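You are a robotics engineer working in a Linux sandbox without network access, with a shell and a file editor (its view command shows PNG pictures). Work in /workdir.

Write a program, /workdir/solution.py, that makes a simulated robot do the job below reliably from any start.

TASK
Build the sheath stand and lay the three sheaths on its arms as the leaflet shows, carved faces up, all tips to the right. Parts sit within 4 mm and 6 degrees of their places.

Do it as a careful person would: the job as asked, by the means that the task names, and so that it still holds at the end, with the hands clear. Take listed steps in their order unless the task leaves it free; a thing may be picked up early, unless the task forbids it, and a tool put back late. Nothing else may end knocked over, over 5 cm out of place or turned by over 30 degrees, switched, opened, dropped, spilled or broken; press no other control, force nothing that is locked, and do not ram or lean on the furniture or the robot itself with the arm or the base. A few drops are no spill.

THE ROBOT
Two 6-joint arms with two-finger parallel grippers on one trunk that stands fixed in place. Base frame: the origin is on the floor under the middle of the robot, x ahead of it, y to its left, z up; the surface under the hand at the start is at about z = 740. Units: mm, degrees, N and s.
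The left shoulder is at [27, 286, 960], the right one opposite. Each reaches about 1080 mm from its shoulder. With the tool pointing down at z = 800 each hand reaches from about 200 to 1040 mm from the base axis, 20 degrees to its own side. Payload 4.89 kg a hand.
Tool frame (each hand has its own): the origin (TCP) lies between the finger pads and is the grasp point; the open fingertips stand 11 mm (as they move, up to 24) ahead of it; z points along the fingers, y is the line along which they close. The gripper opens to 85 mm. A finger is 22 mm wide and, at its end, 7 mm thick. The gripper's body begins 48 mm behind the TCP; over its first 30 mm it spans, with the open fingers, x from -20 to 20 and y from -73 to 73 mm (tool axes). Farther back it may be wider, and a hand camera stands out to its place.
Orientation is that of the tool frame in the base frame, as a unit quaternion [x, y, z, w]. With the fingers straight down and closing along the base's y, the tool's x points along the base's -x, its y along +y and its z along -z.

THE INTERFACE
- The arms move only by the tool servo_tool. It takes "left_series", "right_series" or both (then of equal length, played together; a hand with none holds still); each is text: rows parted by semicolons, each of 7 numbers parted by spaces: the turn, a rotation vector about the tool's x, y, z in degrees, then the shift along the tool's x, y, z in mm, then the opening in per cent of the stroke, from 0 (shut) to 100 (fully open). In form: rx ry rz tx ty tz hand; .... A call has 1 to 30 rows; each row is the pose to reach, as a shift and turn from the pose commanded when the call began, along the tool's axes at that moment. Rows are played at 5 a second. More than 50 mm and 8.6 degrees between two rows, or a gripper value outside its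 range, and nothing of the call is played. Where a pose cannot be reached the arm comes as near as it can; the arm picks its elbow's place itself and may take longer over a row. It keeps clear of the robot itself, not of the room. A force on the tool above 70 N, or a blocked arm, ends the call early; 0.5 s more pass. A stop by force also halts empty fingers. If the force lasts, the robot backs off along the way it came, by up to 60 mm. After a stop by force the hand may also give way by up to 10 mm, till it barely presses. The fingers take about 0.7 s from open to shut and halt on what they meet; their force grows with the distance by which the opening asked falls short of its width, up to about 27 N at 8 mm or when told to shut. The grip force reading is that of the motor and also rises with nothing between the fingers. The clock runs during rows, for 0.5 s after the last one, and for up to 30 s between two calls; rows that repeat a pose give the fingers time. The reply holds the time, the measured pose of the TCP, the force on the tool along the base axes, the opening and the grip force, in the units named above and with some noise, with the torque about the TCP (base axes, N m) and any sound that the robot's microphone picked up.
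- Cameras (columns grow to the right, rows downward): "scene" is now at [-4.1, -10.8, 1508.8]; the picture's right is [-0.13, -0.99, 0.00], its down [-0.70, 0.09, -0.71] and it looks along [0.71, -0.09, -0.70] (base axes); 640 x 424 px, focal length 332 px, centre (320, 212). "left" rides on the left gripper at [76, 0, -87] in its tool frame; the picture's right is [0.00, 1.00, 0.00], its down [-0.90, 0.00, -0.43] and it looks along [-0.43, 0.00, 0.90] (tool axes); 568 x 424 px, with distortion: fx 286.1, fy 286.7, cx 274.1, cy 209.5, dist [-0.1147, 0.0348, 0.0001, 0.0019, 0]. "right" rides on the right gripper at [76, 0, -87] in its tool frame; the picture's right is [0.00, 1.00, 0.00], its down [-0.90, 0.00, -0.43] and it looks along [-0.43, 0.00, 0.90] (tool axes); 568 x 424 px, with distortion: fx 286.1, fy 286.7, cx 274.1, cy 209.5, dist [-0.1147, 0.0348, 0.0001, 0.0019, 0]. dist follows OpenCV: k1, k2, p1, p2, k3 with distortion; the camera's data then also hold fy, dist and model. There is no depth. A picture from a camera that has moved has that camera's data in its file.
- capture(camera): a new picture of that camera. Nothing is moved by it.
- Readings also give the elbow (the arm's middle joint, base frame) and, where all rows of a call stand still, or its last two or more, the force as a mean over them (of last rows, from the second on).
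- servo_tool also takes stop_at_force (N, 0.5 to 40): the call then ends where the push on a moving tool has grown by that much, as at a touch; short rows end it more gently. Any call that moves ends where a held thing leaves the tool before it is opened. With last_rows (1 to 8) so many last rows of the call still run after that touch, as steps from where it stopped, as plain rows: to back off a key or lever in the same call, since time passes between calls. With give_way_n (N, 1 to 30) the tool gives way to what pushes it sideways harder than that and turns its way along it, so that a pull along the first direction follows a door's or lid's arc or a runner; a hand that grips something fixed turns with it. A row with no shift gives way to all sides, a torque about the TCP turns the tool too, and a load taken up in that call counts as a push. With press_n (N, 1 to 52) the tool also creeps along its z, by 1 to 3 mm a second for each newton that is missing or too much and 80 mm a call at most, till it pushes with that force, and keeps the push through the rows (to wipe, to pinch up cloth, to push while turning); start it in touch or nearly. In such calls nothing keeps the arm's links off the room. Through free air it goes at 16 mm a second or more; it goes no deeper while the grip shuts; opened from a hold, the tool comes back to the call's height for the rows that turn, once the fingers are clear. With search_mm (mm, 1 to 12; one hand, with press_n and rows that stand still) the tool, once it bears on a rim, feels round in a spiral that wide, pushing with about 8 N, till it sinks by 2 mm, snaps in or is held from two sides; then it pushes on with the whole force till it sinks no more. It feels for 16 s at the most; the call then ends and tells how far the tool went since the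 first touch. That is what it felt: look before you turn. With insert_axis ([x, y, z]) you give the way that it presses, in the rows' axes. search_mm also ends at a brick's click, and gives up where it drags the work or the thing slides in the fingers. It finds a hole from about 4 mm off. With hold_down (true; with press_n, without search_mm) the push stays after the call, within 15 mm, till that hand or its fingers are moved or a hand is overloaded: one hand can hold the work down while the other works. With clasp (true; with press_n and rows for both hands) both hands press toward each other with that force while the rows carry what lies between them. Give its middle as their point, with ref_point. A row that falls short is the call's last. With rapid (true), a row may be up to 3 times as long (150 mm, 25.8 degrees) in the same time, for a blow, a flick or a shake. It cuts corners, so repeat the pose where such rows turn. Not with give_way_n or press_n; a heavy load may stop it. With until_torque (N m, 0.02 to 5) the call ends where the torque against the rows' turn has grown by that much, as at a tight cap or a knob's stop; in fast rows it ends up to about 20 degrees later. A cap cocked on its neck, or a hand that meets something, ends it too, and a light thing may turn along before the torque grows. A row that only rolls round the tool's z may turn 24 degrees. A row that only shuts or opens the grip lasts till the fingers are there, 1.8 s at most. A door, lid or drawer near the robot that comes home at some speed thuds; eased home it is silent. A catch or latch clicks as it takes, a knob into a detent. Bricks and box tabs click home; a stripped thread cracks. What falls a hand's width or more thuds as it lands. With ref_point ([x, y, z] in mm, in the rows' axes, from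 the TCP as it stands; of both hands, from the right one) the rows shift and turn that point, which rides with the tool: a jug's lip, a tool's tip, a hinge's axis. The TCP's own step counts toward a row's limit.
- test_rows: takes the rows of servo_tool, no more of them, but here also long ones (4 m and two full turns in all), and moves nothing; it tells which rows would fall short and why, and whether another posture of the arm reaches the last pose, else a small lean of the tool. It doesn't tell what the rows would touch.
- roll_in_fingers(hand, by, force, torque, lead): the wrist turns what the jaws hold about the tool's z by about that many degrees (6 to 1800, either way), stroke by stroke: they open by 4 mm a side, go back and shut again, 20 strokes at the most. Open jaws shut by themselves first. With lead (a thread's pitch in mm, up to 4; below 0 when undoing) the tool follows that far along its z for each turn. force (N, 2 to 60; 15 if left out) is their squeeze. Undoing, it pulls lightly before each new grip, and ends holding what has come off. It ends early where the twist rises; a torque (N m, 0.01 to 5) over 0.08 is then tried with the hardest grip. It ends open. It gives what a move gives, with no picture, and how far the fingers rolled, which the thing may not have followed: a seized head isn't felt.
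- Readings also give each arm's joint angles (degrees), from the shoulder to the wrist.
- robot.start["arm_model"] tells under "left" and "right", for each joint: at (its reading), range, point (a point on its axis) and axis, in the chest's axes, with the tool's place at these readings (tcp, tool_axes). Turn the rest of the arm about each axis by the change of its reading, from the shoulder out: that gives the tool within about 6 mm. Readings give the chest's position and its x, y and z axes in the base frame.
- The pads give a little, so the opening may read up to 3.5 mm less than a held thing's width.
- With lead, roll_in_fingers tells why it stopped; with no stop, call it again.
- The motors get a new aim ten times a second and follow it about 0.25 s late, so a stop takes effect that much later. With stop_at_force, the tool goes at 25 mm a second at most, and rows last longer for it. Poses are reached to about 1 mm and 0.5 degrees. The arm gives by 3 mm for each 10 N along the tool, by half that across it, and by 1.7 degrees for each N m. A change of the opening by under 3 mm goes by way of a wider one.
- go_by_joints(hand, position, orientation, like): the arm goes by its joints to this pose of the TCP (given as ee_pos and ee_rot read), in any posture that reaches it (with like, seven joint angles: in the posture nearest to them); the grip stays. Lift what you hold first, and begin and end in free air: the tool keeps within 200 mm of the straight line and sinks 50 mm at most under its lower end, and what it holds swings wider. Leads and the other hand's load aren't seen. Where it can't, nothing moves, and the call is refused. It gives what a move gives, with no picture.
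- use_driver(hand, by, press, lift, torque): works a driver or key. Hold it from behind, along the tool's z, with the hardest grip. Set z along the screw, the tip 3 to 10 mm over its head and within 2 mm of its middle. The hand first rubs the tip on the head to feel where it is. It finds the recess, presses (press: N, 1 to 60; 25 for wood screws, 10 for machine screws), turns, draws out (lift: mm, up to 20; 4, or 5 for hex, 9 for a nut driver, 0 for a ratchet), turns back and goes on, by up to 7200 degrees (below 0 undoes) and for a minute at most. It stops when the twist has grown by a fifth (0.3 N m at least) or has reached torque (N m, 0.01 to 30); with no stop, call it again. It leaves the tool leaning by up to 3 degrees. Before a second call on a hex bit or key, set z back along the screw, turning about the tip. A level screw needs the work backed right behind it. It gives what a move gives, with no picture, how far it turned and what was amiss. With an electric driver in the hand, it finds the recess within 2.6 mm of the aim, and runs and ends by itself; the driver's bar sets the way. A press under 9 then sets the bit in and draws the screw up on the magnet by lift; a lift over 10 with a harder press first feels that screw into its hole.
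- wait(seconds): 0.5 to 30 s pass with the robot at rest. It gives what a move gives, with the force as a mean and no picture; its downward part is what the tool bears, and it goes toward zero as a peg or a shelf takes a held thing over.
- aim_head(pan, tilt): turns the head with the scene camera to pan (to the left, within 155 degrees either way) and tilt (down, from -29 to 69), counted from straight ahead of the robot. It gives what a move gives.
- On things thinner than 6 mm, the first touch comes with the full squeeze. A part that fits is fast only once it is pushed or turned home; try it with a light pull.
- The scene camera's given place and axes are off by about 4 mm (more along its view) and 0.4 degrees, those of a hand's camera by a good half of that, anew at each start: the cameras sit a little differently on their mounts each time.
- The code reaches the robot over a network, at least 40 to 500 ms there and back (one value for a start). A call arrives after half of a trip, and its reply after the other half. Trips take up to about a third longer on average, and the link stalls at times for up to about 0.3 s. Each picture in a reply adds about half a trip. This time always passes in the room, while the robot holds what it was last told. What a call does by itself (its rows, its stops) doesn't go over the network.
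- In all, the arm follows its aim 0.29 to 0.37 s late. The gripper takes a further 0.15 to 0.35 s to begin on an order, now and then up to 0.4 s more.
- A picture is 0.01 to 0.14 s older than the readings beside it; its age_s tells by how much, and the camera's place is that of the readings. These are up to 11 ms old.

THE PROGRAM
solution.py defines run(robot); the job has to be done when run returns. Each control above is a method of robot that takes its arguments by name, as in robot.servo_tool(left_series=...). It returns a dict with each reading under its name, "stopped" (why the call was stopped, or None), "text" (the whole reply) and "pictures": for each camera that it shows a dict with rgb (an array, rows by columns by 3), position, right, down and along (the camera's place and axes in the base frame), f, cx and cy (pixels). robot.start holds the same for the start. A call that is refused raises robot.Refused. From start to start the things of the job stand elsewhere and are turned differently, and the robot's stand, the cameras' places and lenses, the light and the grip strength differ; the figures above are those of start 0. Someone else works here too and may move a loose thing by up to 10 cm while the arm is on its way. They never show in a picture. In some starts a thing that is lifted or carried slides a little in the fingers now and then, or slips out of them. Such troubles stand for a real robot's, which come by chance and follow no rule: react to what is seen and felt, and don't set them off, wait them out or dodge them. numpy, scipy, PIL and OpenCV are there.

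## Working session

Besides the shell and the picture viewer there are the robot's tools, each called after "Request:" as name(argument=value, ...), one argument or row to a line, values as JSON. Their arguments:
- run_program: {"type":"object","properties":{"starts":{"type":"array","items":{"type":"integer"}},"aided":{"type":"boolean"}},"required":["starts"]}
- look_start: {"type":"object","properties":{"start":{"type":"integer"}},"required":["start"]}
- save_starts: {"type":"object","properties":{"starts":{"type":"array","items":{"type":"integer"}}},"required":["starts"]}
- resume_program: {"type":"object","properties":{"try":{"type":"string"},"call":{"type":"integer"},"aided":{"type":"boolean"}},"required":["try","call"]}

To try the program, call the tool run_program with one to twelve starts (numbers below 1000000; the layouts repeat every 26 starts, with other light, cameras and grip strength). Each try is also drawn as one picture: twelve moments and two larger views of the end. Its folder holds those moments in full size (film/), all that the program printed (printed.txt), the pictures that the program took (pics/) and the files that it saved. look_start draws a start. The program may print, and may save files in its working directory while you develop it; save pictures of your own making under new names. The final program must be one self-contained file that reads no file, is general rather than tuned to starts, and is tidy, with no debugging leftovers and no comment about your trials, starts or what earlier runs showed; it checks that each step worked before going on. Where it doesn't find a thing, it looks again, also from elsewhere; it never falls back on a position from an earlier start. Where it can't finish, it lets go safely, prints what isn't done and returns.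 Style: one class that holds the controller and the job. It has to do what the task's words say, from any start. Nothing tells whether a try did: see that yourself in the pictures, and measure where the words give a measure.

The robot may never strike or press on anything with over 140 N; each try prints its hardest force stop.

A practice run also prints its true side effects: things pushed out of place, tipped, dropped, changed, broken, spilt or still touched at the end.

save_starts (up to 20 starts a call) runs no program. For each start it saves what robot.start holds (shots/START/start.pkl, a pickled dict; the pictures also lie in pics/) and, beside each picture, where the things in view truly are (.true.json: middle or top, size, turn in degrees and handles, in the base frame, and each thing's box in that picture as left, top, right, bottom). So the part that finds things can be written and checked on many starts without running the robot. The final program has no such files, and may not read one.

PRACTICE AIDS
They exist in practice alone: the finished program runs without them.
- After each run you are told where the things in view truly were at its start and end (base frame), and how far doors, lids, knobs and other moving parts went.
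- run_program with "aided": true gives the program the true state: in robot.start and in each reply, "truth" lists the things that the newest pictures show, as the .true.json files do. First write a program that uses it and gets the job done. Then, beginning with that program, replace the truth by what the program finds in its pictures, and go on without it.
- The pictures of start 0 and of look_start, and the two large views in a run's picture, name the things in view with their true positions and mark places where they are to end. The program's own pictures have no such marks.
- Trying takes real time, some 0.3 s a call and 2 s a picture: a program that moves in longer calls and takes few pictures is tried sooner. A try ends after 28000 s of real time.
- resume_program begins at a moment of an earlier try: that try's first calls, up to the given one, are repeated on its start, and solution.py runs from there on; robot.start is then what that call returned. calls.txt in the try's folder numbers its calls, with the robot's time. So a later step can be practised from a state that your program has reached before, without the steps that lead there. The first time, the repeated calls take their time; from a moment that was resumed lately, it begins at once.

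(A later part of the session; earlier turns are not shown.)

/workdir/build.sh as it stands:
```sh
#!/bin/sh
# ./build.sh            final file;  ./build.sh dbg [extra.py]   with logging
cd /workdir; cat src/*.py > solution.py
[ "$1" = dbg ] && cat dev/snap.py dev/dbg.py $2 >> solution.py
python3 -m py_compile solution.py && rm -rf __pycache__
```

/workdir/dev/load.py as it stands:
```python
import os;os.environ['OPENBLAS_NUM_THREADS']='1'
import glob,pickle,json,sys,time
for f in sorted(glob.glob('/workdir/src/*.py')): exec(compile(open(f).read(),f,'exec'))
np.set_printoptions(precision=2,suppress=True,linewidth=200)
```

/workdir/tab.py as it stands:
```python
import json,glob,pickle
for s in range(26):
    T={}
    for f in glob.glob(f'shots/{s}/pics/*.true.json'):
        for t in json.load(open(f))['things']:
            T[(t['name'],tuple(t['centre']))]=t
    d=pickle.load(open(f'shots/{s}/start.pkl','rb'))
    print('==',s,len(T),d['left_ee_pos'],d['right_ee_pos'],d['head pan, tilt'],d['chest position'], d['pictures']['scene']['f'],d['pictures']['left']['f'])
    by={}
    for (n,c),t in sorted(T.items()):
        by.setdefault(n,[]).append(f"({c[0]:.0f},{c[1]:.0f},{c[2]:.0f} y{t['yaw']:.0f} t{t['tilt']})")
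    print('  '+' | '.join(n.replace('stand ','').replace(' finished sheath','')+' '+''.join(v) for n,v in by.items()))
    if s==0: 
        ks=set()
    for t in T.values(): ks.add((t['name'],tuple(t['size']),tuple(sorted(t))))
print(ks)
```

```bash
cd /workdir && cat dev/dbg.py dev/snap.py dev/logs.py && python3 tab.py && ./build.sh dbg
```

```text
import pickle,time,traceback
def say(*a): print(*a,flush=True)
np.set_printoptions(precision=2,suppress=True,linewidth=250)
_fit=fit
LAST=Record(guesses=[])
def fit(guesses,*a,**k):
    r=_fit(guesses,*a,**k);LAST.guesses=guesses;return r
def scores(): return ' '.join([f'{g.score:.2f}/{g.sight:.1f}' for g in LAST.guesses if g.sight>.3][:6])
class Tap:
    def __init__(s,robot): s.r=robot;s.start=robot.start;s.Refused=robot.Refused;s.n=0;s.last=None
    def __getattr__(s,name):
        def call(**k):
            s.n+=1;r=getattr(s.r,name)(**k)
            if name=='capture': s.last=r
            return r
        return call
class Dbg(StandBuilder):
    def __init__(s,robot):
        s.truth=[];s.k=0;super().__init__(Tap(robot))
    def at(s): return f"[{s.reply['t']:.0f}s c{s.robot.n} v{s.k} cpu{time.process_time():.0f}]"
    def view(s,hand):
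        v=super().view(hand);r=s.robot.last;s.truth=r.get('truth') or [];s.k+=1
        pickle.dump(dict(picture=r['pictures'][hand],hand=hand,truth=r.get('truth'),t=s.reply['t'],snap=snapshot(s),call=s.robot.n),open('log.pkl','ab'))
        return v
    def advance(s):
        pickle.dump(dict(call=s.robot.n,snap=snapshot(s),v=s.k),open('marks.pkl','ab'))
        try: super().advance()
        except (RuntimeError,s.robot.Refused) as e:
            say('!!!',s.at(),e,[f.name for f in traceback.extract_tb(e.__traceback__)][1:],scores());raise
    def survey(s):
        super().survey();say('survey',s.at(),'missing',[p.name for p in s.missing()],'mounts',*[np.r_[M[:3,3],turn_of(M)] for M in s.mounts.values()],'leaflet',s.room[0][:,3])
    def mount(s,step):
        say('MOUNT',step.name,step.seat[:3,3],s.at());super().mount(step)
    def set_down(s,part,goals):
        say('SET DOWN',part.name,s.at());super().set_down(part,goals)
        if part.T is not None: say('   down at',part.T[:3,3],turn_of(part.T),scores());s.tell(part)
    def slide_base(s,plan):
        say('SLIDE',plan.move,plan.hand,s.at());super().slide_base(plan)
        if s.base.T is not None: say('   slid to',s.base.T[:3,3],turn_of(s.base.T),'wanted',plan.poses[-1][:3,3],turn_of(plan.poses[-1]),scores());s.tell(s.base)
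    def rock_in(s,part,step,aim):
        super().rock_in(part,step,aim);D=inverse(s.frame_of(step)@step.seat)@part.T;say('     rocked',D[:3,3],s.reply['stopped'] and 'STOP')
    def close_on(s,hand,part,place,grip,width):
        say('  close',hand,part.name,s.at(),'grip',grip[:3,3],grip[:3,2],grip[:3,1],scores());s.tell(part)
        super().close_on(hand,part,place,grip,width);say('     width',s.width[hand],'want',round(width,1),'F',s.reply[hand+'_contact_force'])
    def push(s,hand,shift,force,mm=1.5):
        a=s.tool[hand];r=super().push(hand,shift,force,mm)
        if r or np.linalg.norm(shift)<26: say('     push',round(np.linalg.norm(shift),1),'went',round(apart(a,s.tool[hand])[0],1),'STOP' if r else '','F',s.reply[hand+'_contact_force'])
        return r
    def check_hold(s,part,views):
        a=part.held;r=super().check_hold(part,views);say('     hold',f'{r:.2f}','moved',(inverse(a)@part.held)[:3,3],turn_of(inverse(a)@part.held));return r
    def align(s,part,step):
        super().align(part,step);D=inverse(s.frame_of(step)@step.seat)@part.T
        say('   align',s.at(),scores(),'part',D[:3,3],turn_of(D));s.tell(part)
    def inspect(s,steps,views):
        super().inspect(steps,views);say('   inspect',s.at(),scores())
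        for st in steps:
            p=s.sitter(st)
            if p: say('     ',p.name,p.sits,getattr(p,'miss',np.zeros(0)).ravel(),turn_of(inverse(s.base.T@p.seat)@p.T));s.tell(p,True)
    def lose(s,part):
        say('   LOST',part.name,s.at(),scores());super().lose(part)
    def tell(s,part,seat=False):
        near=[t for t in s.truth if part.name.split()[0] in t['name'].split() and np.linalg.norm(part.T[:3,3]-t['centre'])<25]
        for t in sorted(near,key=lambda t:np.linalg.norm(part.T[:3,3]-t['centre']))[:1]:
            extra=[]
            for b in s.truth:
                if seat and b['name']=='stand base': extra=['true off seat',carry(inverse(pose(b['centre'],EZ*b['yaw'])),np.array(t['centre'],float))-part.seat[:3,3],'dyaw',t['yaw']-b['yaw']]
            say('        truth-mine',t['centre']-part.T[:3,3],'tilt',t['tilt'],*extra)
def records(path):
    L=[]
    with open(path,'rb') as h:
        while True:
            try: L.append(pickle.load(h))
            except EOFError: return L
def restore(robot,run,call):
    import glob
    d=sorted(glob.glob(f'/workdir/runs/{run}*'))[-1]
    m=[m for m in records(d+'/marks.pkl') if m['call']==call][-1];e=records(d+'/log.pkl')[0]
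    if 'left_ee_pos' not in robot.start: robot.start=robot.wait(seconds=.5)
    b=apply_snapshot(Dbg(robot),m['snap']);b.read(robot.start);b.robot.n=call
    b.lens=make_view(e['picture'],e['hand'],np.eye(4),None,b.tool,b.arm('left'))
    return b
def run(robot): Dbg(robot).run()
def snapshot(b):
    import copy
    d={k:v for k,v in vars(b).items() if k in ('mounts','mount_weights','table_hue','room','zone','site','reserved','ready','reviewed','opening','tool','width','drift','tries')}
    d['parts']=[{k:(([i for i,s in enumerate(STEPS) if s is v] or [None])[0] if k=='step' else v) for k,v in vars(p).items() if k!='model'} for p in b.parts]
    return copy.deepcopy(d)
def apply_snapshot(b,d):
    import copy
    d=copy.deepcopy(d)
    for p,e in zip(b.parts,d.pop('parts')):
        vars(p).update(e);p.step=None if e['step'] is None else STEPS[e['step']]
    vars(b).update(d)
    return b
exec(open('/workdir/dev/load.py').read());exec(open('/workdir/dev/snap.py').read())
def load(run,name='log'):
    f=sorted(glob.glob(f'/workdir/runs/{run}*/{name}.pkl'))[-1];L=[]
    with open(f,'rb') as h:
        while True:
            try: x=pickle.load(h)
            except EOFError: break
            L+=x if isinstance(x,list) else [x]
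    return L
def V(e,mount=None):
    s=e['snap'];h=e['hand']
    return make_view(e['picture'],h,s['mounts'][h] if mount is None else mount,s['table_hue'][h],s['tool'],np.concatenate([limb(k,s['tool'][k],s['width'][k]) for k in HANDS]))
class Fake:
    def __init__(s,snap):
        s.start={}
        for h in HANDS: s.start.update({h+'_ee_pos':snap['tool'][h][:3,3],h+'_ee_rot':Rotation.from_matrix(snap['tool'][h][:3,:3]).as_quat(),h+'_grip_width':snap['width'][h],h+'_contact_force':[0,0,0]})
def state(e): return apply_snapshot(StandBuilder(Fake(e['snap'])),e['snap'])
def draw(v,items,scale=2,gain=1.2,crop=None):
    im=cv2.resize(np.clip(v.rgb[:,:,::-1]*gain,0,255).astype('u1'),None,fx=scale,fy=scale,interpolation=cv2.INTER_CUBIC)
    for model,T,screens in items:
        i=edges_seen(model,T,v.T[:3,3],np.concatenate([screens,v.body]))[0]
        if not len(i): continue
        for p in (project(v,carry(inverse(v.T)@T,model.points[i]))+.5)*scale-.5:
            if np.abs(p).max()<9999: cv2.circle(im,(int(round(p[0])),int(round(p[1]))),0 if scale<2 else 1,(0,255,0),-1)
    return im
def show(b,v,**k): return draw(v,[(p.model,p.T,b.things(p)) for p in b.parts if p.T is not None],**k)
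def sheet(ims,n,name='a'):
    ims=list(ims)
    while len(ims)%n: ims.append(ims[0]*0)
    cv2.imwrite(f'/workdir/v/{name}.png',np.vstack([np.hstack(ims[i:i+n]) for i in range(0,len(ims),n)]))
def lines(v,segs,at,half=55,scale=9,gain=1.1):
    im=cv2.resize(np.clip((v.rgb[:,:,::-1]/255.)**.6*255*gain,0,255).astype('u1'),None,fx=scale,fy=scale,interpolation=cv2.INTER_CUBIC)
    for T,a,b in segs:
        Q=carry(inverse(v.T)@T,np.linspace(a,b,8))
        if Q[:,2].min()<10: continue
        P=(project(v,Q)+.5)*scale-.5
        cv2.polylines(im,[np.round(P*8).astype(np.int32)],False,(0,255,0),1,cv2.LINE_AA,3)
    c=np.clip(project(v,carry(inverse(v.T),at)),half,np.array([568,424])-half).astype(int)
    return im[(c[1]-half)*scale:(c[1]+half)*scale,(c[0]-half)*scale:(c[0]+half)*scale]
def segs_of(v,model,T,screens):
    i=edges_seen(model,T,v.T[:3,3],np.concatenate([screens,v.body]))[0]
    return [(T,model.points[k]-model.along[k]*.6,model.points[k]+model.along[k]*.6) for k in i]
== 0 15 [535.4, 166.3, 1080.4] [672.7, -332.4, 1067.4] [-7.5, 44.5] [-0.1, -0.0, 960.0] 332.1 286.1
  brass finial (809,48,755 y-145 t0)(935,63,755 y-99 t0) | dark (869,-586,750 y-124 t0) | pale (780,-400,750 y-180 t0) | red (791,-324,750 y173 t0) | arm (608,-156,751 y-1 t0)(641,38,751 y104 t0)(669,-41,751 y-102 t0)(697,-104,751 y-92 t0)(701,-175,751 y-115 t0)(825,-208,751 y94 t0) | base (908,-77,754 y-174 t0) | rail (878,278,753 y-179 t0) | upright (742,125,750 y98 t90)(759,205,750 y79 t90)
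== 1 15 [655.8, 185.8, 1018.4] [551.4, -305.2, 1044.3] [-3.2, 41.4] [0.0, 0.0, 960.0] 290.6 286.1
  brass finial (961,274,755 y60 t0)(1093,303,755 y-48 t0) | dark (949,-505,750 y-170 t0) | pale (861,-406,750 y176 t0) | red (845,-325,750 y-174 t0) | arm (707,-64,751 y6 t0)(749,-257,751 y-99 t0)(789,-130,751 y-151 t0)(789,17,751 y145 t0)(794,-205,751 y-77 t0)(795,-56,751 y-96 t0) | base (988,-81,754 y-71 t0) | rail (859,356,753 y-59 t0) | upright (824,121,750 y103 t90)(845,205,750 y82 t90)
== 2 15 [533.4, 172.9, 1061.0] [662.2, -282.5, 1019.5] [5.9, 43.4] [0.1, -0.0, 960.0] 324.3 286.1
  brass finial (940,220,755 y13 t0)(1004,246,755 y167 t0) | dark (951,-389,750 y-3 t0) | pale (855,-316,750 y180 t0) | red (761,-226,750 y-176 t0) | arm (646,144,751 y-73 t0)(712,9,751 y-69 t0)(720,-156,751 y63 t0)(745,-85,751 y-79 t0)(759,74,751 y-105 t0)(760,131,751 y-100 t0) | base (896,-27,754 y-93 t0) | rail (720,494,753 y-37 t0) | upright (739,219,750 y97 t90)(755,344,750 y100 t90)
== 3 15 [520.9, 207.3, 989.9] [624.3, -244.2, 1021.2] [-0.7, 42.2] [0.0, 0.0, 960.0] 245.5 286.1
  brass finial (819,50,755 y14 t0)(949,280,755 y29 t0) | dark (816,-432,750 y-78 t0) | pale (795,-242,750 y180 t0) | red (862,-166,750 y178 t0) | arm (646,112,751 y173 t0)(676,9,751 y-157 t0)(756,102,751 y-87 t0)(758,-71,751 y80 t0)(788,176,751 y30 t0)(860,-98,751 y-98 t0) | base (948,76,754 y-99 t0) | rail (801,508,753 y164 t0) | upright (764,363,750 y80 t90)(798,278,750 y97 t90)
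== 4 15 [612.9, 112.4, 1003.1] [663.7, -425.6, 986.1] [-4.3, 43.3] [0.1, -0.1, 960.0] 289.4 286.1
  brass finial (1012,-93,755 y66 t0)(1032,182,755 y-61 t0) | dark (943,-572,750 y-150 t0) | pale (930,-410,750 y178 t0) | red (813,-335,750 y179 t0) | arm (702,-90,751 y101 t0)(706,-30,751 y-109 t0)(712,35,751 y120 t0)(741,-177,751 y-66 t0)(764,-245,751 y-120 t0)(795,-91,751 y5 t0) | base (905,-100,754 y-90 t0) | rail (757,320,753 y-178 t0) | upright (793,119,750 y92 t90)(810,209,750 y81 t90)
== 5 15 [558.3, 394.1, 1027.1] [599.7, -235.8, 1064.5] [4.2, 44.2] [-0.1, 0.1, 959.9] 326.8 286.1
  brass finial (999,359,755 y-11 t0)(1004,466,755 y78 t0) | dark (786,-345,750 y-155 t0) | pale (733,-206,750 y-171 t0) | red (740,-111,750 y177 t0) | arm (649,38,751 y-89 t0)(657,220,751 y-87 t0)(668,128,751 y-91 t0)(689,74,751 y-86 t0)(704,-27,751 y-124 t0)(707,155,751 y-89 t0) | base (865,119,754 y-104 t0) | rail (733,504,753 y31 t0) | upright (734,391,750 y81 t90)(806,311,750 y94 t90)
== 6 15 [579.8, 256.4, 995.6] [698.9, -261.8, 1016.5] [7.1, 41.2] [0.0, -0.2, 959.7] 248.0 286.1
  brass finial (652,256,755 y63 t0)(1107,405,755 y-154 t0) | dark (863,-357,750 y-174 t0) | pale (831,-237,750 y-161 t0) | red (861,-97,750 y9 t0) | arm (693,59,751 y-83 t0)(709,92,751 y-88 t0)(714,159,751 y-90 t0)(802,18,751 y-114 t0)(830,121,751 y-123 t0)(843,226,751 y-80 t0) | base (1006,106,754 y84 t0) | rail (833,576,753 y-14 t0) | upright (829,301,750 y95 t90)(871,427,750 y81 t90)
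== 7 15 [519.3, 211.5, 1081.3] [526.2, -193.5, 1034.8] [0.5, 43.7] [0.1, 0.1, 960.0] 329.4 286.1
  brass finial (874,314,755 y10 t0)(1009,402,755 y-162 t0) | dark (762,-322,750 y-24 t0) | pale (810,-202,750 y-180 t0) | red (874,-124,750 y-179 t0) | arm (661,183,751 y-92 t0)(663,-60,751 y144 t0)(664,109,751 y-131 t0)(693,31,751 y-93 t0)(740,246,751 y-93 t0)(775,177,751 y3 t0) | base (893,19,754 y171 t0) | rail (778,572,753 y-137 t0) | upright (711,330,750 y97 t90)(790,411,750 y84 t90)
== 8 15 [656.1, 359.5, 1011.2] [679.1, -223.7, 1005.7] [1.0, 43.6] [-0.2, 0.0, 960.0] 268.8 286.1
  brass finial (979,254,755 y-101 t0)(1048,325,755 y-82 t0) | dark (865,-430,750 y-120 t0) | pale (875,-213,750 y168 t0) | red (762,-113,750 y-1 t0) | arm (651,109,751 y-83 t0)(653,21,751 y-79 t0)(665,189,751 y-86 t0)(681,-49,751 y-116 t0)(701,78,751 y-92 t0)(787,-45,751 y-103 t0) | base (897,120,754 y-2 t0) | rail (709,491,753 y-11 t0) | upright (741,389,750 y84 t90)(748,268,750 y102 t90)
== 9 15 [614.5, 277.2, 992.4] [526.3, -192.5, 1091.0] [-2.3, 43.4] [-0.0, 0.0, 960.0] 242.8 286.1
  brass finial (895,184,755 y-163 t0)(911,255,755 y163 t0) | dark (897,-415,750 y10 t0) | pale (829,-299,750 y-171 t0) | red (822,-211,750 y3 t0) | arm (660,-130,751 y-85 t0)(662,-66,751 y-80 t0)(689,137,751 y-83 t0)(693,78,751 y-112 t0)(707,24,751 y-104 t0)(732,-24,751 y-101 t0) | base (919,-8,754 y119 t0) | rail (773,410,753 y-154 t0) | upright (738,213,750 y109 t90)(745,305,750 y82 t90)
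== 10 15 [575.5, 374.8, 1054.8] [602.4, -209.2, 994.6] [3.6, 36.3] [0.0, -0.2, 960.0] 322.1 286.1
  brass finial (630,537,755 y-168 t0)(842,536,755 y120 t0) | dark (812,-390,750 y-152 t0) | pale (745,-237,750 y-5 t0) | red (754,-124,750 y-170 t0) | arm (648,171,751 y-77 t0)(665,75,751 y80 t0)(670,121,751 y-94 t0)(692,-27,751 y-108 t0)(695,33,751 y-85 t0)(708,225,751 y-108 t0) | base (911,94,754 y55 t0) | rail (845,271,753 y179 t0) | upright (743,415,750 y85 t90)(762,328,750 y99 t90)
== 11 15 [526.7, 277.1, 1052.9] [649.7, -221.5, 985.7] [-0.5, 43.4] [-0.1, -0.1, 959.8] 287.0 286.1
  brass finial (677,397,755 y-88 t0)(976,270,755 y76 t0) | dark (833,-405,750 y-162 t0) | pale (746,-275,750 y-175 t0) | red (800,-183,750 y-177 t0) | arm (640,-162,751 y-6 t0)(656,11,751 y-89 t0)(664,-22,751 y-86 t0)(666,73,751 y-88 t0)(675,-93,751 y-173 t0)(690,135,751 y-42 t0) | base (891,20,754 y-41 t0) | rail (870,492,753 y-113 t0) | upright (745,218,750 y99 t90)(763,296,750 y81 t90)
== 12 15 [628.6, 331.8, 1041.9] [594.1, -196.1, 998.1] [-2.1, 44.6] [0.1, -0.0, 960.0] 260.2 286.1
  brass finial (742,482,755 y-113 t0)(960,367,755 y27 t0) | dark (884,-458,750 y-35 t0) | pale (763,-273,750 y-180 t0) | red (895,-201,750 y179 t0) | arm (624,128,751 y-80 t0)(631,7,751 y164 t0)(727,-52,751 y-107 t0)(735,-169,751 y174 t0)(752,136,751 y-85 t0)(769,8,751 y-121 t0) | base (930,26,754 y104 t0) | rail (745,402,753 y5 t0) | upright (721,219,750 y93 t90)(745,322,750 y92 t90)
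== 13 15 [608.3, 288.9, 1017.8] [602.2, -205.6, 1019.3] [4.7, 44.4] [0.1, 0.1, 959.9] 284.9 286.1
  brass finial (662,119,755 y-76 t0)(931,182,755 y61 t0) | dark (885,-395,750 y172 t0) | pale (874,-302,750 y-5 t0) | red (807,-212,750 y-176 t0) | arm (613,-82,751 y-167 t0)(656,24,751 y-102 t0)(678,73,751 y-79 t0)(704,-25,751 y101 t0)(708,-96,751 y-84 t0)(732,135,751 y119 t0) | base (896,-19,754 y-104 t0) | rail (731,480,753 y-23 t0) | upright (770,214,750 y93 t90)(836,335,750 y97 t90)
== 14 15 [593.0, 284.4, 1065.5] [602.6, -329.8, 1087.7] [0.9, 43.9] [-0.1, -0.1, 960.1] 293.3 286.1
  brass finial (918,399,755 y94 t0)(985,318,755 y149 t0) | dark (814,-444,750 y-167 t0) | pale (871,-319,750 y7 t0) | red (781,-215,750 y-176 t0) | arm (656,44,751 y-143 t0)(666,118,751 y-88 t0)(679,-26,751 y-89 t0)(719,-79,751 y-50 t0)(749,52,751 y79 t0)(830,-154,751 y-78 t0) | base (886,7,754 y-93 t0) | rail (704,465,753 y-27 t0) | upright (753,336,750 y92 t90)(779,228,750 y96 t90)
== 15 15 [514.7, 222.2, 1032.6] [521.4, -205.7, 1034.2] [6.5, 45.5] [0.0, -0.1, 960.0] 304.8 286.1
  brass finial (940,276,755 y-24 t0)(951,223,755 y111 t0) | dark (739,-377,750 y-174 t0) | pale (780,-300,750 y-180 t0) | red (792,-239,750 y-180 t0) | arm (660,16,751 y-88 t0)(660,59,751 y-87 t0)(691,116,751 y-117 t0)(727,-14,751 y-89 t0)(740,-54,751 y-98 t0)(777,-156,751 y2 t0) | base (876,0,754 y-91 t0) | rail (758,519,753 y26 t0) | upright (714,335,750 y74 t90)(785,217,750 y106 t90)
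== 16 15 [676.6, 299.6, 1034.9] [539.3, -153.2, 997.6] [-4.1, 41.0] [-0.1, 0.1, 960.1] 300.5 286.1
  brass finial (778,-70,755 y-26 t0)(982,345,755 y65 t0) | dark (818,-347,750 y-5 t0) | pale (719,-255,750 y174 t0) | red (773,-180,750 y-179 t0) | arm (636,160,751 y44 t0)(647,-113,751 y-117 t0)(663,31,751 y-93 t0)(709,-96,751 y-2 t0)(730,79,751 y-76 t0)(819,94,751 y165 t0) | base (940,48,754 y83 t0) | rail (879,548,753 y-150 t0) | upright (741,280,750 y99 t90)(769,392,750 y90 t90)
== 17 15 [538.5, 155.5, 1069.2] [678.5, -402.2, 1074.0] [-11.2, 46.9] [-0.0, -0.1, 959.9] 277.3 286.1
  brass finial (664,372,755 y-162 t0)(837,348,755 y128 t0) | dark (801,-535,750 y-4 t0) | pale (750,-417,750 y-174 t0) | red (774,-324,750 y179 t0) | arm (646,-136,751 y-84 t0)(651,12,751 y79 t0)(661,-198,751 y-90 t0)(668,-250,751 y-90 t0)(680,-83,751 y-83 t0)(685,-39,751 y-87 t0) | base (868,-108,754 y-85 t0) | rail (839,286,753 y-5 t0) | upright (766,192,750 y89 t90)(811,93,750 y89 t90)
== 18 15 [668.0, 368.0, 1057.0] [520.6, -207.8, 1092.2] [4.3, 44.7] [-0.1, 0.0, 960.0] 266.0 286.1
  brass finial (584,60,755 y-152 t0)(766,130,755 y-79 t0) | dark (788,-399,750 y-11 t0) | pale (780,-300,750 y-180 t0) | red (776,-228,750 y-175 t0) | arm (665,105,751 y99 t0)(682,31,751 y-91 t0)(687,62,751 y-91 t0)(718,-52,751 y-104 t0)(739,-7,751 y-90 t0)(776,-133,751 y121 t0) | base (916,39,754 y-83 t0) | rail (791,493,753 y16 t0) | upright (751,232,750 y97 t90)(754,350,750 y80 t90)
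== 19 15 [612.3, 122.1, 1053.7] [623.0, -333.2, 991.7] [-4.4, 44.0] [0.1, -0.1, 959.9] 272.7 286.1
  brass finial (873,210,755 y175 t0)(989,118,755 y-54 t0) | dark (890,-517,750 y9 t0) | pale (891,-414,750 y175 t0) | red (774,-312,750 y-174 t0) | arm (629,-239,751 y-114 t0)(642,-56,751 y-74 t0)(649,12,751 y-123 t0)(656,-135,751 y-97 t0)(700,-213,751 y169 t0)(756,-99,751 y3 t0) | base (883,-107,754 y-80 t0) | rail (785,367,753 y12 t0) | upright (719,229,750 y82 t90)(828,93,750 y98 t90)
== 20 15 [552.8, 364.9, 1015.7] [563.9, -207.7, 1015.9] [5.0, 40.6] [0.0, 0.1, 960.1] 290.5 286.1
  brass finial (975,443,755 y-55 t0)(992,280,755 y172 t0) | dark (887,-271,750 y178 t0) | pale (905,-200,750 y-179 t0) | red (853,-108,750 y-176 t0) | arm (649,44,751 y17 t0)(694,168,751 y-111 t0)(718,240,751 y-120 t0)(732,-29,751 y-87 t0)(797,47,751 y-61 t0)(818,136,751 y-18 t0) | base (951,98,754 y-76 t0) | rail (771,522,753 y3 t0) | upright (764,326,750 y96 t90)(802,446,750 y88 t90)
== 21 15 [674.4, 293.6, 1053.2] [564.1, -247.9, 1005.9] [3.0, 43.6] [0.0, 0.3, 959.8] 298.7 286.1
  brass finial (869,431,755 y-84 t0)(893,369,755 y4 t0) | dark (856,-389,750 y131 t0) | pale (731,-208,750 y172 t0) | red (779,-120,750 y-178 t0) | arm (653,208,751 y-78 t0)(656,6,751 y-111 t0)(670,62,751 y-95 t0)(690,-50,751 y80 t0)(702,160,751 y-98 t0)(723,118,751 y-97 t0) | base (909,68,754 y58 t0) | rail (722,534,753 y138 t0) | upright (727,294,750 y88 t90)(727,393,750 y81 t90)
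== 22 15 [618.6, 332.8, 1068.2] [570.3, -240.8, 987.1] [-3.9, 43.9] [0.1, -0.0, 960.2] 244.6 286.1
  brass finial (708,108,755 y-178 t0)(971,155,755 y169 t0) | dark (942,-390,750 y-174 t0) | pale (798,-304,750 y178 t0) | red (863,-220,750 y9 t0) | arm (636,169,751 y-131 t0)(653,-186,751 y131 t0)(656,-73,751 y80 t0)(682,54,751 y-96 t0)(685,-21,751 y-94 t0)(687,19,751 y-87 t0) | base (894,-1,754 y155 t0) | rail (932,417,753 y-128 t0) | upright (730,322,750 y86 t90)(826,201,750 y83 t90)
== 23 15 [551.6, 267.1, 1086.8] [567.4, -246.8, 997.1] [3.9, 46.3] [0.0, 0.1, 959.9] 281.0 286.1
  brass finial (912,265,755 y128 t0)(961,-69,755 y-8 t0) | dark (787,-452,750 y4 t0) | pale (846,-356,750 y6 t0) | red (867,-227,750 y-168 t0) | arm (644,138,751 y-86 t0)(660,-30,751 y-80 t0)(662,41,751 y-77 t0)(670,-129,751 y-104 t0)(677,95,751 y-89 t0)(680,-75,751 y-98 t0) | base (833,2,754 y-81 t0) | rail (818,465,753 y-35 t0) | upright (722,209,750 y87 t90)(734,333,750 y76 t90)
== 24 15 [584.7, 361.0, 1086.9] [547.5, -120.2, 1057.5] [3.0, 46.4] [-0.0, 0.1, 960.0] 324.4 286.1
  brass finial (880,269,755 y-65 t0)(959,208,755 y58 t0) | dark (741,-390,750 y143 t0) | pale (893,-233,750 y173 t0) | red (746,-121,750 y-177 t0) | arm (654,-27,751 y-88 t0)(657,73,751 y-97 t0)(666,17,751 y-98 t0)(669,242,751 y-42 t0)(676,153,751 y-95 t0)(680,122,751 y-88 t0) | base (842,79,754 y-83 t0) | rail (890,550,753 y7 t0) | upright (717,326,750 y94 t90)(745,405,750 y82 t90)
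== 25 15 [537.0, 310.6, 1027.9] [719.2, -341.6, 993.1] [3.1, 44.5] [-0.0, 0.1, 960.2] 246.8 286.1
  brass finial (1001,182,755 y54 t0)(1009,50,755 y105 t0) | dark (871,-435,750 y-77 t0) | pale (797,-212,750 y174 t0) | red (883,-108,750 y-177 t0) | arm (690,-82,751 y88 t0)(697,68,751 y-93 t0)(701,-40,751 y-102 t0)(704,121,751 y-94 t0)(713,172,751 y110 t0)(741,21,751 y-110 t0) | base (891,63,754 y-90 t0) | rail (1056,412,753 y-20 t0) | upright (816,358,750 y85 t90)(837,253,750 y95 t90)
{('stand arm', (10.0, 86.0, 23.0), ('centre', 'foot_top_z', 'name', 'size', 'tilt', 'yaw')), ('dark finished sheath', (290.0, 44.0, 20.0), ('box', 'centre', 'foot_top_z', 'name', 'size', 'tilt', 'yaw')), ('pale finished sheath', (240.0, 44.0, 20.0), ('centre', 'foot_top_z', 'name', 'size', 'tilt', 'yaw')), ('red finished sheath', (265.0, 44.0, 20.0), ('centre', 'foot_top_z', 'name', 'size', 'tilt', 'yaw')), ('brass finial', (22.0, 22.0, 29.0), ('centre', 'foot_top_z', 'name', 'size', 'tilt', 'yaw')), ('stand upright', (20.0, 54.0, 226.0), ('box', 'centre', 'foot_top_z', 'name', 'size', 'tilt', 'yaw')), ('stand rail', (220.0, 12.0, 26.0), ('box', 'centre', 'foot_top_z', 'name', 'size', 'tilt', 'yaw')), ('stand arm', (10.0, 86.0, 23.0), ('box', 'centre', 'foot_top_z', 'name', 'size', 'tilt', 'yaw')), ('stand base', (250.0, 140.0, 28.0), ('box', 'centre', 'foot_top_z', 'name', 'size', 'tilt', 'yaw')), ('pale finished sheath', (240.0, 44.0, 20.0), ('box', 'centre', 'foot_top_z', 'name', 'size', 'tilt', 'yaw')), ('dark finished sheath', (290.0, 44.0, 20.0), ('centre', 'foot_top_z', 'name', 'size', 'tilt', 'yaw')), ('brass finial', (22.0, 22.0, 29.0), ('box', 'centre', 'foot_top_z', 'name', 'size', 'tilt', 'yaw')), ('red finished sheath', (265.0, 44.0, 20.0), ('box', 'centre', 'foot_top_z', 'name',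 'size', 'tilt', 'yaw'))}
```

Request:
run_program(
  starts=[9,6,0,22],
  aided=true,
)

```text
start 9: the program ran to its end; ended at 1231 s after 547 calls; force stops 0; side effects: none; picture: runs/016_start9/film.png
truly, at the start (base frame, mm): stand base middle [919.0, -8.0, 754.0], turned 119.0 degrees; stand upright middle [738.0, 213.0, 750.0], turned 109.0 degrees; brass finial middle [895.0, 184.0, 755.0], turned -163.0 degrees; stand arm middle [689.0, 137.0, 751.0], turned -83.0 degrees; stand arm middle [693.0, 78.0, 751.0], turned -112.0 degrees; stand arm middle [707.0, 24.0, 751.0], turned -104.0 degrees; stand upright middle [745.0, 305.0, 750.0], turned 82.0 degrees; brass finial middle [911.0, 255.0, 755.0], turned 163.0 degrees; stand arm middle [732.0, -24.0, 751.0], turned -101.0 degrees; stand arm middle [662.0, -66.0, 751.0], turned -80.0 degrees; stand arm middle [660.0, -130.0, 751.0], turned -85.0 degrees; stand rail middle [773.0, 410.0, 753.0], turned -154.0 degrees; dark finished sheath middle [897.0, -415.0, 750.0], turned 10.0 degrees; red finished sheath middle [822.0, -211.0, 750.0], turned 3.0 degrees; pale finished sheath middle [829.0, -299.0, 750.0], turned -171.0 degrees
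truly, at the end (base frame, mm): stand base middle [845.0, 41.0, 754.0], turned -90.0 degrees; stand upright middle [874.0, 115.0, 861.0], turned -90.0 degrees; brass finial middle [861.0, 115.0, 978.0], turned -162.0 degrees; stand arm middle [824.0, 116.0, 873.0], turned -91.0 degrees; stand arm middle [825.0, 115.0, 818.0], turned -90.0 degrees; stand arm middle [823.0, -35.0, 818.0], turned -89.0 degrees; stand upright middle [873.0, -34.0, 861.0], turned -90.0 degrees; brass finial middle [861.0, -34.0, 978.0], turned 171.0 degrees; stand arm middle [825.0, -34.0, 873.0], turned -91.0 degrees; stand arm middle [825.0, 115.0, 928.0], turned -90.0 degrees; stand arm middle [825.0, -34.0, 928.0], turned -90.0 degrees; stand rail middle [887.0, 41.0, 950.0], turned 90.0 degrees; dark finished sheath middle [818.0, 41.0, 828.0], turned -91.0 degrees; red finished sheath middle [818.0, 42.0, 883.0], turned -91.0 degrees; pale finished sheath middle [819.0, 41.0, 939.0], turned -90.0 degrees
0.37 -0.01  0.18  0.41] [2.13 0.04 0.11]
        truth-mine [0.35 0.11 0.46] tilt 178 true off seat [0.  0.  0.8] dyaw 0.0
   inspect [1198s c539 v150 cpu318] 0.58/0.3 0.39/0.3 0.19/0.3 0.59/0.3 0.17/0.3
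      arm True [ 0.56  1.14 -0.01] [ 2.53 -0.62  0.8 ]
        truth-mine [-0.31 -1.1   0.4 ] tilt 2 true off seat [ 1.   1.3 -1.6] dyaw 0.0
   inspect [1219s c545 v152 cpu328] 0.63/0.9 0.62/0.9 0.53/0.9 0.61/0.9 0.61/0.9 0.29/0.9
      upright True [ 1.08 -0.12 -0.  ] [0.03 0.02 0.  ]
        truth-mine [ 0.83 -0.6   0.07] tilt 0 true off seat [1. 1. 0.] dyaw 0.0
      upright True [ 0.69 -0.42 -0.01] [0.05 0.03 0.14]
        truth-mine [ 0.56  0.02 -0.05] tilt 0 true off seat [0. 0. 0.] dyaw 0.0
      rail True [-0.49  0.37  0.47 -0.49  0.23  0.34] [ 1.02  0.09 -0.2 ]
        truth-mine [-0.13 -0.31 -0.11] tilt 0 true off seat [ 0.  -0.1  0.3] dyaw 180.0
      arm True [0.58 0.84 0.51] [ 2.01 -0.29 -0.2 ]
        truth-mine [ 0.42 -0.3  -0.52] tilt 2 true off seat [ 1.   1.3 -1.6] dyaw 0.0
      arm True [0.44 0.39 0.26] [ 1.98 -0.23  0.46]
        truth-mine [-0.42 -0.31 -0.42] tilt 2 true off seat [ 1.  -0.7 -1.6] dyaw 1.0
      arm True [-1.17 -0.09 -0.8 ] [1.65 0.39 0.2 ]
        truth-mine [ 0.36 -0.72  0.52] tilt 2 true off seat [ 0.   0.3 -1.6] dyaw -1.0
      arm True [ 0.63  1.01 -0.39] [ 1.15 -0.15 -0.77]
        truth-mine [ 0.96 -0.05 -0.39] tilt 2 true off seat [ 0.   1.3 -1.6] dyaw -1.0
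      arm True [0.43 0.78 0.04] [ 1.72  0.35 -0.09]
        truth-mine [ 0.55 -0.37 -0.27] tilt 2 true off seat [ 1.   1.3 -1.6] dyaw 0.0
      arm True [1.07 1.38 0.35] [ 1.96 -0.38 -0.81]
        truth-mine [ 0.71  0.32 -0.52] tilt 2 true off seat [ 0.   1.3 -1.6] dyaw 0.0
      finial True [ 0.12 -0.38  0.36] [ 0.89  0.49 -0.05]
        truth-mine [ 0.51 -0.45  0.02] tilt 0 true off seat [1.  0.  0.3] dyaw -72.0
      finial True [-0.02 -0.18 -0.12] [0.67 0.01 0.25]
        truth-mine [ 1.03 -0.06  0.38] tilt 0 true off seat [0.  0.  0.3] dyaw 261.0
      dark sheath True [-0.35  0.07 -0.1  -0.36 -1.61  0.09] [-0.28 -0.02 -0.77]
        truth-mine [-0.07 -0.21 -0.14] tilt 2 true off seat [ 0.  -1.  -0.2] dyaw -1.0
      red sheath True [-0.71  0.28  0.08 -0.72 -1.55  0.1 ] [ 0.6   0.04 -0.83]
        truth-mine [-0.16  0.41 -0.23] tilt 2 true off seat [-1.  -1.  -0.2] dyaw -1.0
      pale sheath True [ 0.13 -0.48  0.4   0.13 -0.02  0.49] [2.29 0.02 0.03]
        truth-mine [0.51 0.23 0.41] tilt 178 true off seat [0.  0.  0.8] dyaw 0.0
The stand is built.

start 6: the program ran to its end; ended at 1446 s after 641 calls; force stops 1, the hardest at 70 N; side effects: none; picture: runs/016_start6/film.png
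truly, at the start (base frame, mm): stand base middle [1006.0, 106.0, 754.0], turned 84.0 degrees; stand upright middle [829.0, 301.0, 750.0], turned 95.0 degrees; brass finial middle [652.0, 256.0, 755.0], turned 63.0 degrees; stand arm middle [830.0, 121.0, 751.0], turned -123.0 degrees; stand arm middle [714.0, 159.0, 751.0], turned -90.0 degrees; stand arm middle [843.0, 226.0, 751.0], turned -80.0 degrees; stand upright middle [871.0, 427.0, 750.0], turned 81.0 degrees; brass finial middle [1107.0, 405.0, 755.0], turned -154.0 degrees; stand arm middle [709.0, 92.0, 751.0], turned -88.0 degrees; stand arm middle [693.0, 59.0, 751.0], turned -83.0 degrees; stand arm middle [802.0, 18.0, 751.0], turned -114.0 degrees; stand rail middle [833.0, 576.0, 753.0], turned -14.0 degrees; dark finished sheath middle [863.0, -357.0, 750.0], turned -174.0 degrees; red finished sheath middle [861.0, -97.0, 750.0], turned 9.0 degrees; pale finished sheath middle [831.0, -237.0, 750.0], turned -161.0 degrees
truly, at the end (base frame, mm): stand base middle [884.0, 16.0, 754.0], turned -93.0 degrees; stand upright middle [916.0, 89.0, 861.0], turned -93.0 degrees; brass finial middle [904.0, 90.0, 978.0], turned 121.0 degrees; stand arm middle [858.0, -57.0, 873.0], turned -95.0 degrees; stand arm middle [866.0, 91.0, 873.0], turned -92.0 degrees; stand arm middle [866.0, 92.0, 818.0], turned -93.0 degrees; stand upright middle [908.0, -60.0, 861.0], turned -94.0 degrees; brass finial middle [895.0, -60.0, 978.0], turned 170.0 degrees; stand arm middle [858.0, -56.0, 928.0], turned -96.0 degrees; stand arm middle [866.0, 93.0, 928.0], turned -95.0 degrees; stand arm middle [858.0, -57.0, 818.0], turned -94.0 degrees; stand rail middle [926.0, 14.0, 950.0], turned -93.0 degrees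; dark finished sheath middle [853.0, 17.0, 828.0], turned -96.0 degrees; red finished sheath middle [770.0, -455.0, 750.0], turned 0.0 degrees; pale finished sheath middle [831.0, -237.0, 750.0], turned -161.0 degrees
 0.53/0.6 0.67/0.5 0.59/0.5
Trouble: the left arm did not get there: it fell short
!!! [1043s c452 v129 cpu228] the left arm did not get there: it fell short ['advance', 'look_around', 'take_vantage', 'follow'] 0.52/0.6 0.62/0.6 0.49/0.6 0.51/0.6 0.65/0.5 0.58/0.6
Trouble: the left arm did not get there: it fell short
!!! [1084s c471 v136 cpu234] the left arm did not get there: it fell short ['advance', 'look_around', 'take_vantage', 'follow'] 0.54/0.6 0.64/0.6 0.50/0.6 0.52/0.6 0.67/0.5 0.60/0.6
Trouble: the left arm did not get there: it fell short
!!! [1124s c490 v143 cpu241] the left arm did not get there: it fell short ['advance', 'look_around', 'take_vantage', 'follow'] 0.54/0.6 0.64/0.6 0.51/0.6 0.52/0.6 0.67/0.5 0.60/0.5
Trouble: the left arm did not get there: it fell short
!!! [1164s c509 v150 cpu247] the left arm did not get there: it fell short ['advance', 'look_around', 'take_vantage', 'follow'] 0.54/0.6 0.65/0.6 0.51/0.6 0.53/0.6 0.68/0.5 0.59/0.5
Trouble: the left arm did not get there: it fell short
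!!! [1204s c528 v157 cpu254] the left arm did not get there: it fell short ['advance', 'look_around', 'take_vantage', 'follow'] 0.50/0.6 0.61/0.6 0.49/0.6 0.50/0.6 0.63/0.5 0.56/0.6
Trouble: the left arm did not get there: it fell short
!!! [1244s c547 v164 cpu260] the left arm did not get there: it fell short ['advance', 'look_around', 'take_vantage', 'follow'] 0.51/0.6 0.65/0.6 0.50/0.6 0.55/0.6 0.67/0.6 0.57/0.5
Trouble: the left arm did not get there: it fell short
!!! [1284s c566 v171 cpu267] the left arm did not get there: it fell short ['advance', 'look_around', 'take_vantage', 'follow'] 0.55/0.6 0.64/0.6 0.51/0.6 0.53/0.6 0.67/0.5 0.58/0.5
Trouble: the left arm did not get there: it fell short
!!! [1326s c585 v178 cpu274] the left arm did not get there: it fell short ['advance', 'look_around', 'take_vantage', 'follow'] 0.55/0.6 0.65/0.6 0.51/0.6 0.52/0.6 0.68/0.6 0.60/0.5
Trouble: the left arm did not get there: it fell short
!!! [1367s c604 v185 cpu281] the left arm did not get there: it fell short ['advance', 'look_around', 'take_vantage', 'follow'] 0.55/0.6 0.64/0.6 0.51/0.6 0.53/0.6 0.67/0.5 0.59/0.5
Trouble: the left arm did not get there: it fell short
!!! [1407s c623 v192 cpu288] the left arm did not get there: it fell short ['advance', 'look_around', 'take_vantage', 'follow'] 0.51/0.6 0.66/0.6 0.49/0.6 0.56/0.6 0.69/0.5 0.58/0.5
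Trouble: the left arm did not get there: it fell short
Not done: dark sheath, red sheath, pale sheath

start 0: the program ran to its end; ended at 1294 s after 626 calls; force stops 0; side effects: none; picture: runs/016_start0/film.png
truly, at the start (base frame, mm): stand base middle [908.0, -77.0, 754.0], turned -174.0 degrees; stand upright middle [742.0, 125.0, 750.0], turned 98.0 degrees; brass finial middle [935.0, 63.0, 755.0], turned -99.0 degrees; stand arm middle [641.0, 38.0, 751.0], turned 104.0 degrees; stand arm middle [669.0, -41.0, 751.0], turned -102.0 degrees; stand arm middle [697.0, -104.0, 751.0], turned -92.0 degrees; stand upright middle [759.0, 205.0, 750.0], turned 79.0 degrees; brass finial middle [809.0, 48.0, 755.0], turned -145.0 degrees; stand arm middle [608.0, -156.0, 751.0], turned -1.0 degrees; stand arm middle [701.0, -175.0, 751.0], turned -115.0 degrees; stand arm middle [825.0, -208.0, 751.0], turned 94.0 degrees; stand rail middle [878.0, 278.0, 753.0], turned -179.0 degrees; dark finished sheath middle [869.0, -586.0, 750.0], turned -124.0 degrees; red finished sheath middle [791.0, -324.0, 750.0], turned 173.0 degrees; pale finished sheath middle [780.0, -400.0, 750.0], turned -180.0 degrees
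truly, at the end (base frame, mm): stand base middle [907.0, -118.0, 754.0], turned -92.0 degrees; stand upright middle [938.0, -44.0, 861.0], turned -92.0 degrees; brass finial middle [921.0, -194.0, 978.0], turned -52.0 degrees; stand arm middle [884.0, -193.0, 928.0], turned -91.0 degrees; stand arm middle [884.0, -192.0, 873.0], turned -92.0 degrees; stand arm middle [889.0, -42.0, 873.0], turned -93.0 degrees; stand upright middle [933.0, -194.0, 861.0], turned -92.0 degrees; brass finial middle [925.0, -44.0, 978.0], turned -172.0 degrees; stand arm middle [888.0, -42.0, 818.0], turned -92.0 degrees; stand arm middle [884.0, -193.0, 818.0], turned -92.0 degrees; stand arm middle [889.0, -43.0, 928.0], turned -91.0 degrees; stand rail middle [949.0, -119.0, 950.0], turned 88.0 degrees; dark finished sheath middle [880.0, -117.0, 828.0], turned -93.0 degrees; red finished sheath middle [881.0, -116.0, 884.0], turned -92.0 degrees; pale finished sheath middle [880.0, -118.0, 939.0], turned -93.0 degrees
1   0.2   -0.05]
        truth-mine [0.15 0.02 0.02] tilt 18
   inspect [1253s c618 v178 cpu277] 0.65/0.9 0.36/0.9 0.65/0.9 0.65/0.9 0.50/0.9 0.37/0.9
      pale sheath True [ 0.33 -0.31  0.17  0.32 -1.56  0.35] [ 0.94  0.15 -0.39]
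        truth-mine [-0.41 -0.22  1.06] tilt 2 true off seat [ 0.94 -0.98  0.8 ] dyaw -1.0
   inspect [1282s c624 v180 cpu292] 0.60/0.9
      upright True [-0.09  1.04 -0.  ] [ 0.06 -0.01  0.29]
        truth-mine [-0.39  0.11  0.62] tilt 0 true off seat [-0.04  0.4   0.  ] dyaw 0.0
      upright True [-0.18 -0.16 -0.01] [0.04 0.06 0.21]
        truth-mine [0.25 0.05 0.05] tilt 0 true off seat [0.05 0.64 0.  ] dyaw 0.0
      rail True [-0.25  0.97 -0.26 -0.25  1.39  0.1 ] [ 0.76  0.08 -0.28]
        truth-mine [-1.6  -0.09  0.68] tilt 0 true off seat [-0.47 -0.09  0.3 ] dyaw 180.0
      arm True [ 0.36 -0.17 -0.47] [ 1.81  0.09 -1.12]
        truth-mine [-0.94  0.37  0.96] tilt 2 true off seat [-0.29 -0.34 -1.6 ] dyaw 0.0
      arm True [-0.07  1.23  0.86] [ 2.42  0.41 -0.19]
        truth-mine [-0.62 -0.43 -0.49] tilt 2 true off seat [ 0.76  0.93 -1.6 ] dyaw 0.0
      arm True [ 0.47  0.6  -0.09] [ 1.64 -0.01 -1.05]
        truth-mine [-0.56  0.32  0.45] tilt 2 true off seat [-0.33  0.66 -1.6 ] dyaw -1.0
      arm True [-0.44  1.23 -0.23] [ 1.82  0.87 -0.36]
        truth-mine [-0.54 -0.05  0.15] tilt 2 true off seat [-0.24  0.9  -1.6 ] dyaw 0.0
      arm True [-0.73  1.13 -1.46] [1.21 0.23 1.11]
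        truth-mine [-0.94 -0.46  1.49] tilt 2 true off seat [ 0.67  0.69 -1.6 ] dyaw 1.0
      arm True [-0.03  1.67 -0.42] [1.3  0.07 0.12]
        truth-mine [-0.85 -0.49 -0.06] tilt 2 true off seat [ 0.76  0.93 -1.6 ] dyaw 1.0
      finial True [-0.7   0.37 -0.18] [0.81 0.45 0.19]
        truth-mine [-1.51 -1.09  1.14] tilt 0 true off seat [ 0.42 -0.59  0.3 ] dyaw -80.0
      finial True [ 0.46 -0.17  0.11] [ 0.4  -0.37  0.12]
        truth-mine [ 0.84 -0.27  0.28] tilt 0 true off seat [0.47 0.64 0.3 ] dyaw 40.0
      dark sheath True [-0.93 -0.3  -0.22 -0.94 -1.37  0.08] [ 0.98  0.1  -0.86]
        truth-mine [-0.88 -0.14  0.37] tilt 2 true off seat [-0.06 -1.02 -0.2 ] dyaw -1.0
      red sheath True [-1.7   0.59  0.08 -1.7   1.28  0.24] [ 0.23  0.16 -0.18]
        truth-mine [-1.52 -0.04  1.13] tilt 2 true off seat [-1.09 -0.05  0.8 ] dyaw 0.0
      pale sheath True [-0.37 -0.12  0.38 -0.37 -0.64  0.4 ] [ 1.67  0.2  -0.64]
        truth-mine [-1.   -0.95  0.91] tilt 2 true off seat [ 0.94 -0.98  0.8 ] dyaw -1.0
The stand is built.

start 22: the program ran to its end; ended at 929 s after 434 calls; force stops 0; side effects: none; picture: runs/016_start22/film.png
truly, at the start (base frame, mm): stand base middle [894.0, -1.0, 754.0], turned 155.0 degrees; stand upright middle [826.0, 201.0, 750.0], turned 83.0 degrees; brass finial middle [971.0, 155.0, 755.0], turned 169.0 degrees; stand arm middle [636.0, 169.0, 751.0], turned -131.0 degrees; stand arm middle [682.0, 54.0, 751.0], turned -96.0 degrees; stand arm middle [687.0, 19.0, 751.0], turned -87.0 degrees; stand upright middle [730.0, 322.0, 750.0], turned 86.0 degrees; brass finial middle [708.0, 108.0, 755.0], turned -178.0 degrees; stand arm middle [685.0, -21.0, 751.0], turned -94.0 degrees;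 stand arm middle [656.0, -73.0, 751.0], turned 80.0 degrees; stand arm middle [653.0, -186.0, 751.0], turned 131.0 degrees; stand rail middle [932.0, 417.0, 753.0], turned -128.0 degrees; dark finished sheath middle [942.0, -390.0, 750.0], turned -174.0 degrees; red finished sheath middle [863.0, -220.0, 750.0], turned 9.0 degrees; pale finished sheath middle [798.0, -304.0, 750.0], turned 178.0 degrees
truly, at the end (base frame, mm): stand base middle [889.0, -21.0, 754.0], turned -91.0 degrees; stand upright middle [917.0, 54.0, 861.0], turned -91.0 degrees; brass finial middle [903.0, -96.0, 978.0], turned 164.0 degrees; stand arm middle [866.0, 54.0, 818.0], turned -91.0 degrees; stand arm middle [867.0, 54.0, 928.0], turned -90.0 degrees; stand arm middle [867.0, -96.0, 928.0], turned -90.0 degrees; stand upright middle [916.0, -96.0, 861.0], turned -90.0 degrees; brass finial middle [905.0, 53.0, 978.0], turned -133.0 degrees; stand arm middle [865.0, -96.0, 818.0], turned -91.0 degrees; stand arm middle [867.0, -96.0, 873.0], turned -91.0 degrees; stand arm middle [866.0, 54.0, 873.0], turned -91.0 degrees; stand rail middle [930.0, -21.0, 950.0], turned 89.0 degrees; dark finished sheath middle [863.0, -21.0, 828.0], turned -90.0 degrees; red finished sheath middle [862.0, -20.0, 883.0], turned -91.0 degrees; pale finished sheath middle [862.0, -21.0, 939.0], turned -91.0 degrees
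h-mine [-0.34 -0.54  0.38] tilt 2 true off seat [ 0.47 -1.    0.8 ] dyaw 0.0
!!! [896s c425 v122 cpu231] the right arm did not get there: it fell short ['advance', 'look_over', 'take_vantage', 'follow'] 0.63/0.9
Trouble: the right arm did not get there: it fell short
   inspect [916s c432 v124 cpu243] 0.60/1.0 0.60/1.0 0.43/1.0 0.58/1.0 0.57/1.0 0.25/0.9
      upright True [ 0.45  0.56 -0.01] [ 0.02 -0.   -0.15]
        truth-mine [-0.5   1.23 -0.4 ] tilt 0 true off seat [-0.48 -1.31  0.  ] dyaw 0.0
      upright True [ 0.25 -0.52 -0.03] [ 0.08 -0.09  0.3 ]
        truth-mine [ 0.54  0.85 -0.12] tilt 0 true off seat [-0.48  0.3   0.  ] dyaw 1.0
      rail True [ 0.38  0.32 -0.43  0.38 -0.38 -0.81] [-0.45  0.25 -0.76]
        truth-mine [-0.52  0.8   0.64] tilt 0 true off seat [-0.72 -1.11  0.3 ] dyaw 180.0
      arm True [ 1.04 -1.9   1.88] [ 3.79 -0.01 -0.67]
        truth-mine [-0.05  1.39 -1.04] tilt 3 true off seat [ 0.41 -3.01 -1.6 ] dyaw 0.0
      arm True [ 0.57 -0.26  2.16] [ 3.58  0.11 -0.57]
        truth-mine [-0.7   0.75 -1.19] tilt 3 true off seat [ 0.41 -1.39 -1.6 ] dyaw 0.0
      arm True [ 0.97 -1.82  0.16] [ 2.58  0.09 -1.04]
        truth-mine [-0.17  1.14 -0.22] tilt 3 true off seat [ 0.41 -3.01 -1.6 ] dyaw 0.0
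      arm True [-0.89  1.35 -0.34] [1.23 0.49 0.2 ]
        truth-mine [-0.38 -0.09 -0.45] tilt 2 true off seat [ 0.37  0.61 -1.6 ] dyaw 0.0
      arm True [ 0.63 -0.26 -1.32] [ 1.69 -0.93 -0.14]
        truth-mine [-0.75  1.48  0.6 ] tilt 2 true off seat [ 0.4  -2.01 -1.6 ] dyaw 1.0
      arm True [-0.41  1.25  0.28] [1.93 0.2  0.41]
        truth-mine [-0.15  0.53 -0.55] tilt 2 true off seat [ 0.37  0.61 -1.6 ] dyaw 1.0
      finial True [ 0.01  0.17 -0.64] [ 0.44 -0.06 -0.25]
        truth-mine [-0.47  0.27  0.54] tilt 0 true off seat [ 0.73 -1.29  0.3 ] dyaw -42.0
      finial True [ 0.31 -0.33 -0.37] [ 0.03 -0.31  0.21]
        truth-mine [0.03 1.11 0.57] tilt 0 true off seat [-0.26 -0.69  0.3 ] dyaw 255.0
      dark sheath True [-0.39 -0.1  -0.25 -0.4   1.08 -0.05] [-0.67 -0.17  0.01]
        truth-mine [-0.01  0.39 -0.26] tilt 3 true off seat [ 0.45  0.   -0.2 ] dyaw 1.0
      red sheath True [-1.2   0.6  -0.32 -1.21 -1.01 -0.1 ] [ 0.18 -0.18 -1.08]
        truth-mine [-0.27  0.61 -0.19] tilt 3 true off seat [-0.53 -1.01 -0.2 ] dyaw 0.0
      pale sheath True [-0.37  0.3  -0.13 -0.37 -0.33  0.19] [-0.11 -0.22 -0.72]
        truth-mine [-0.39  0.5   0.56] tilt 2 true off seat [ 0.47 -1.    0.8 ] dyaw 0.0
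The stand is built.
```

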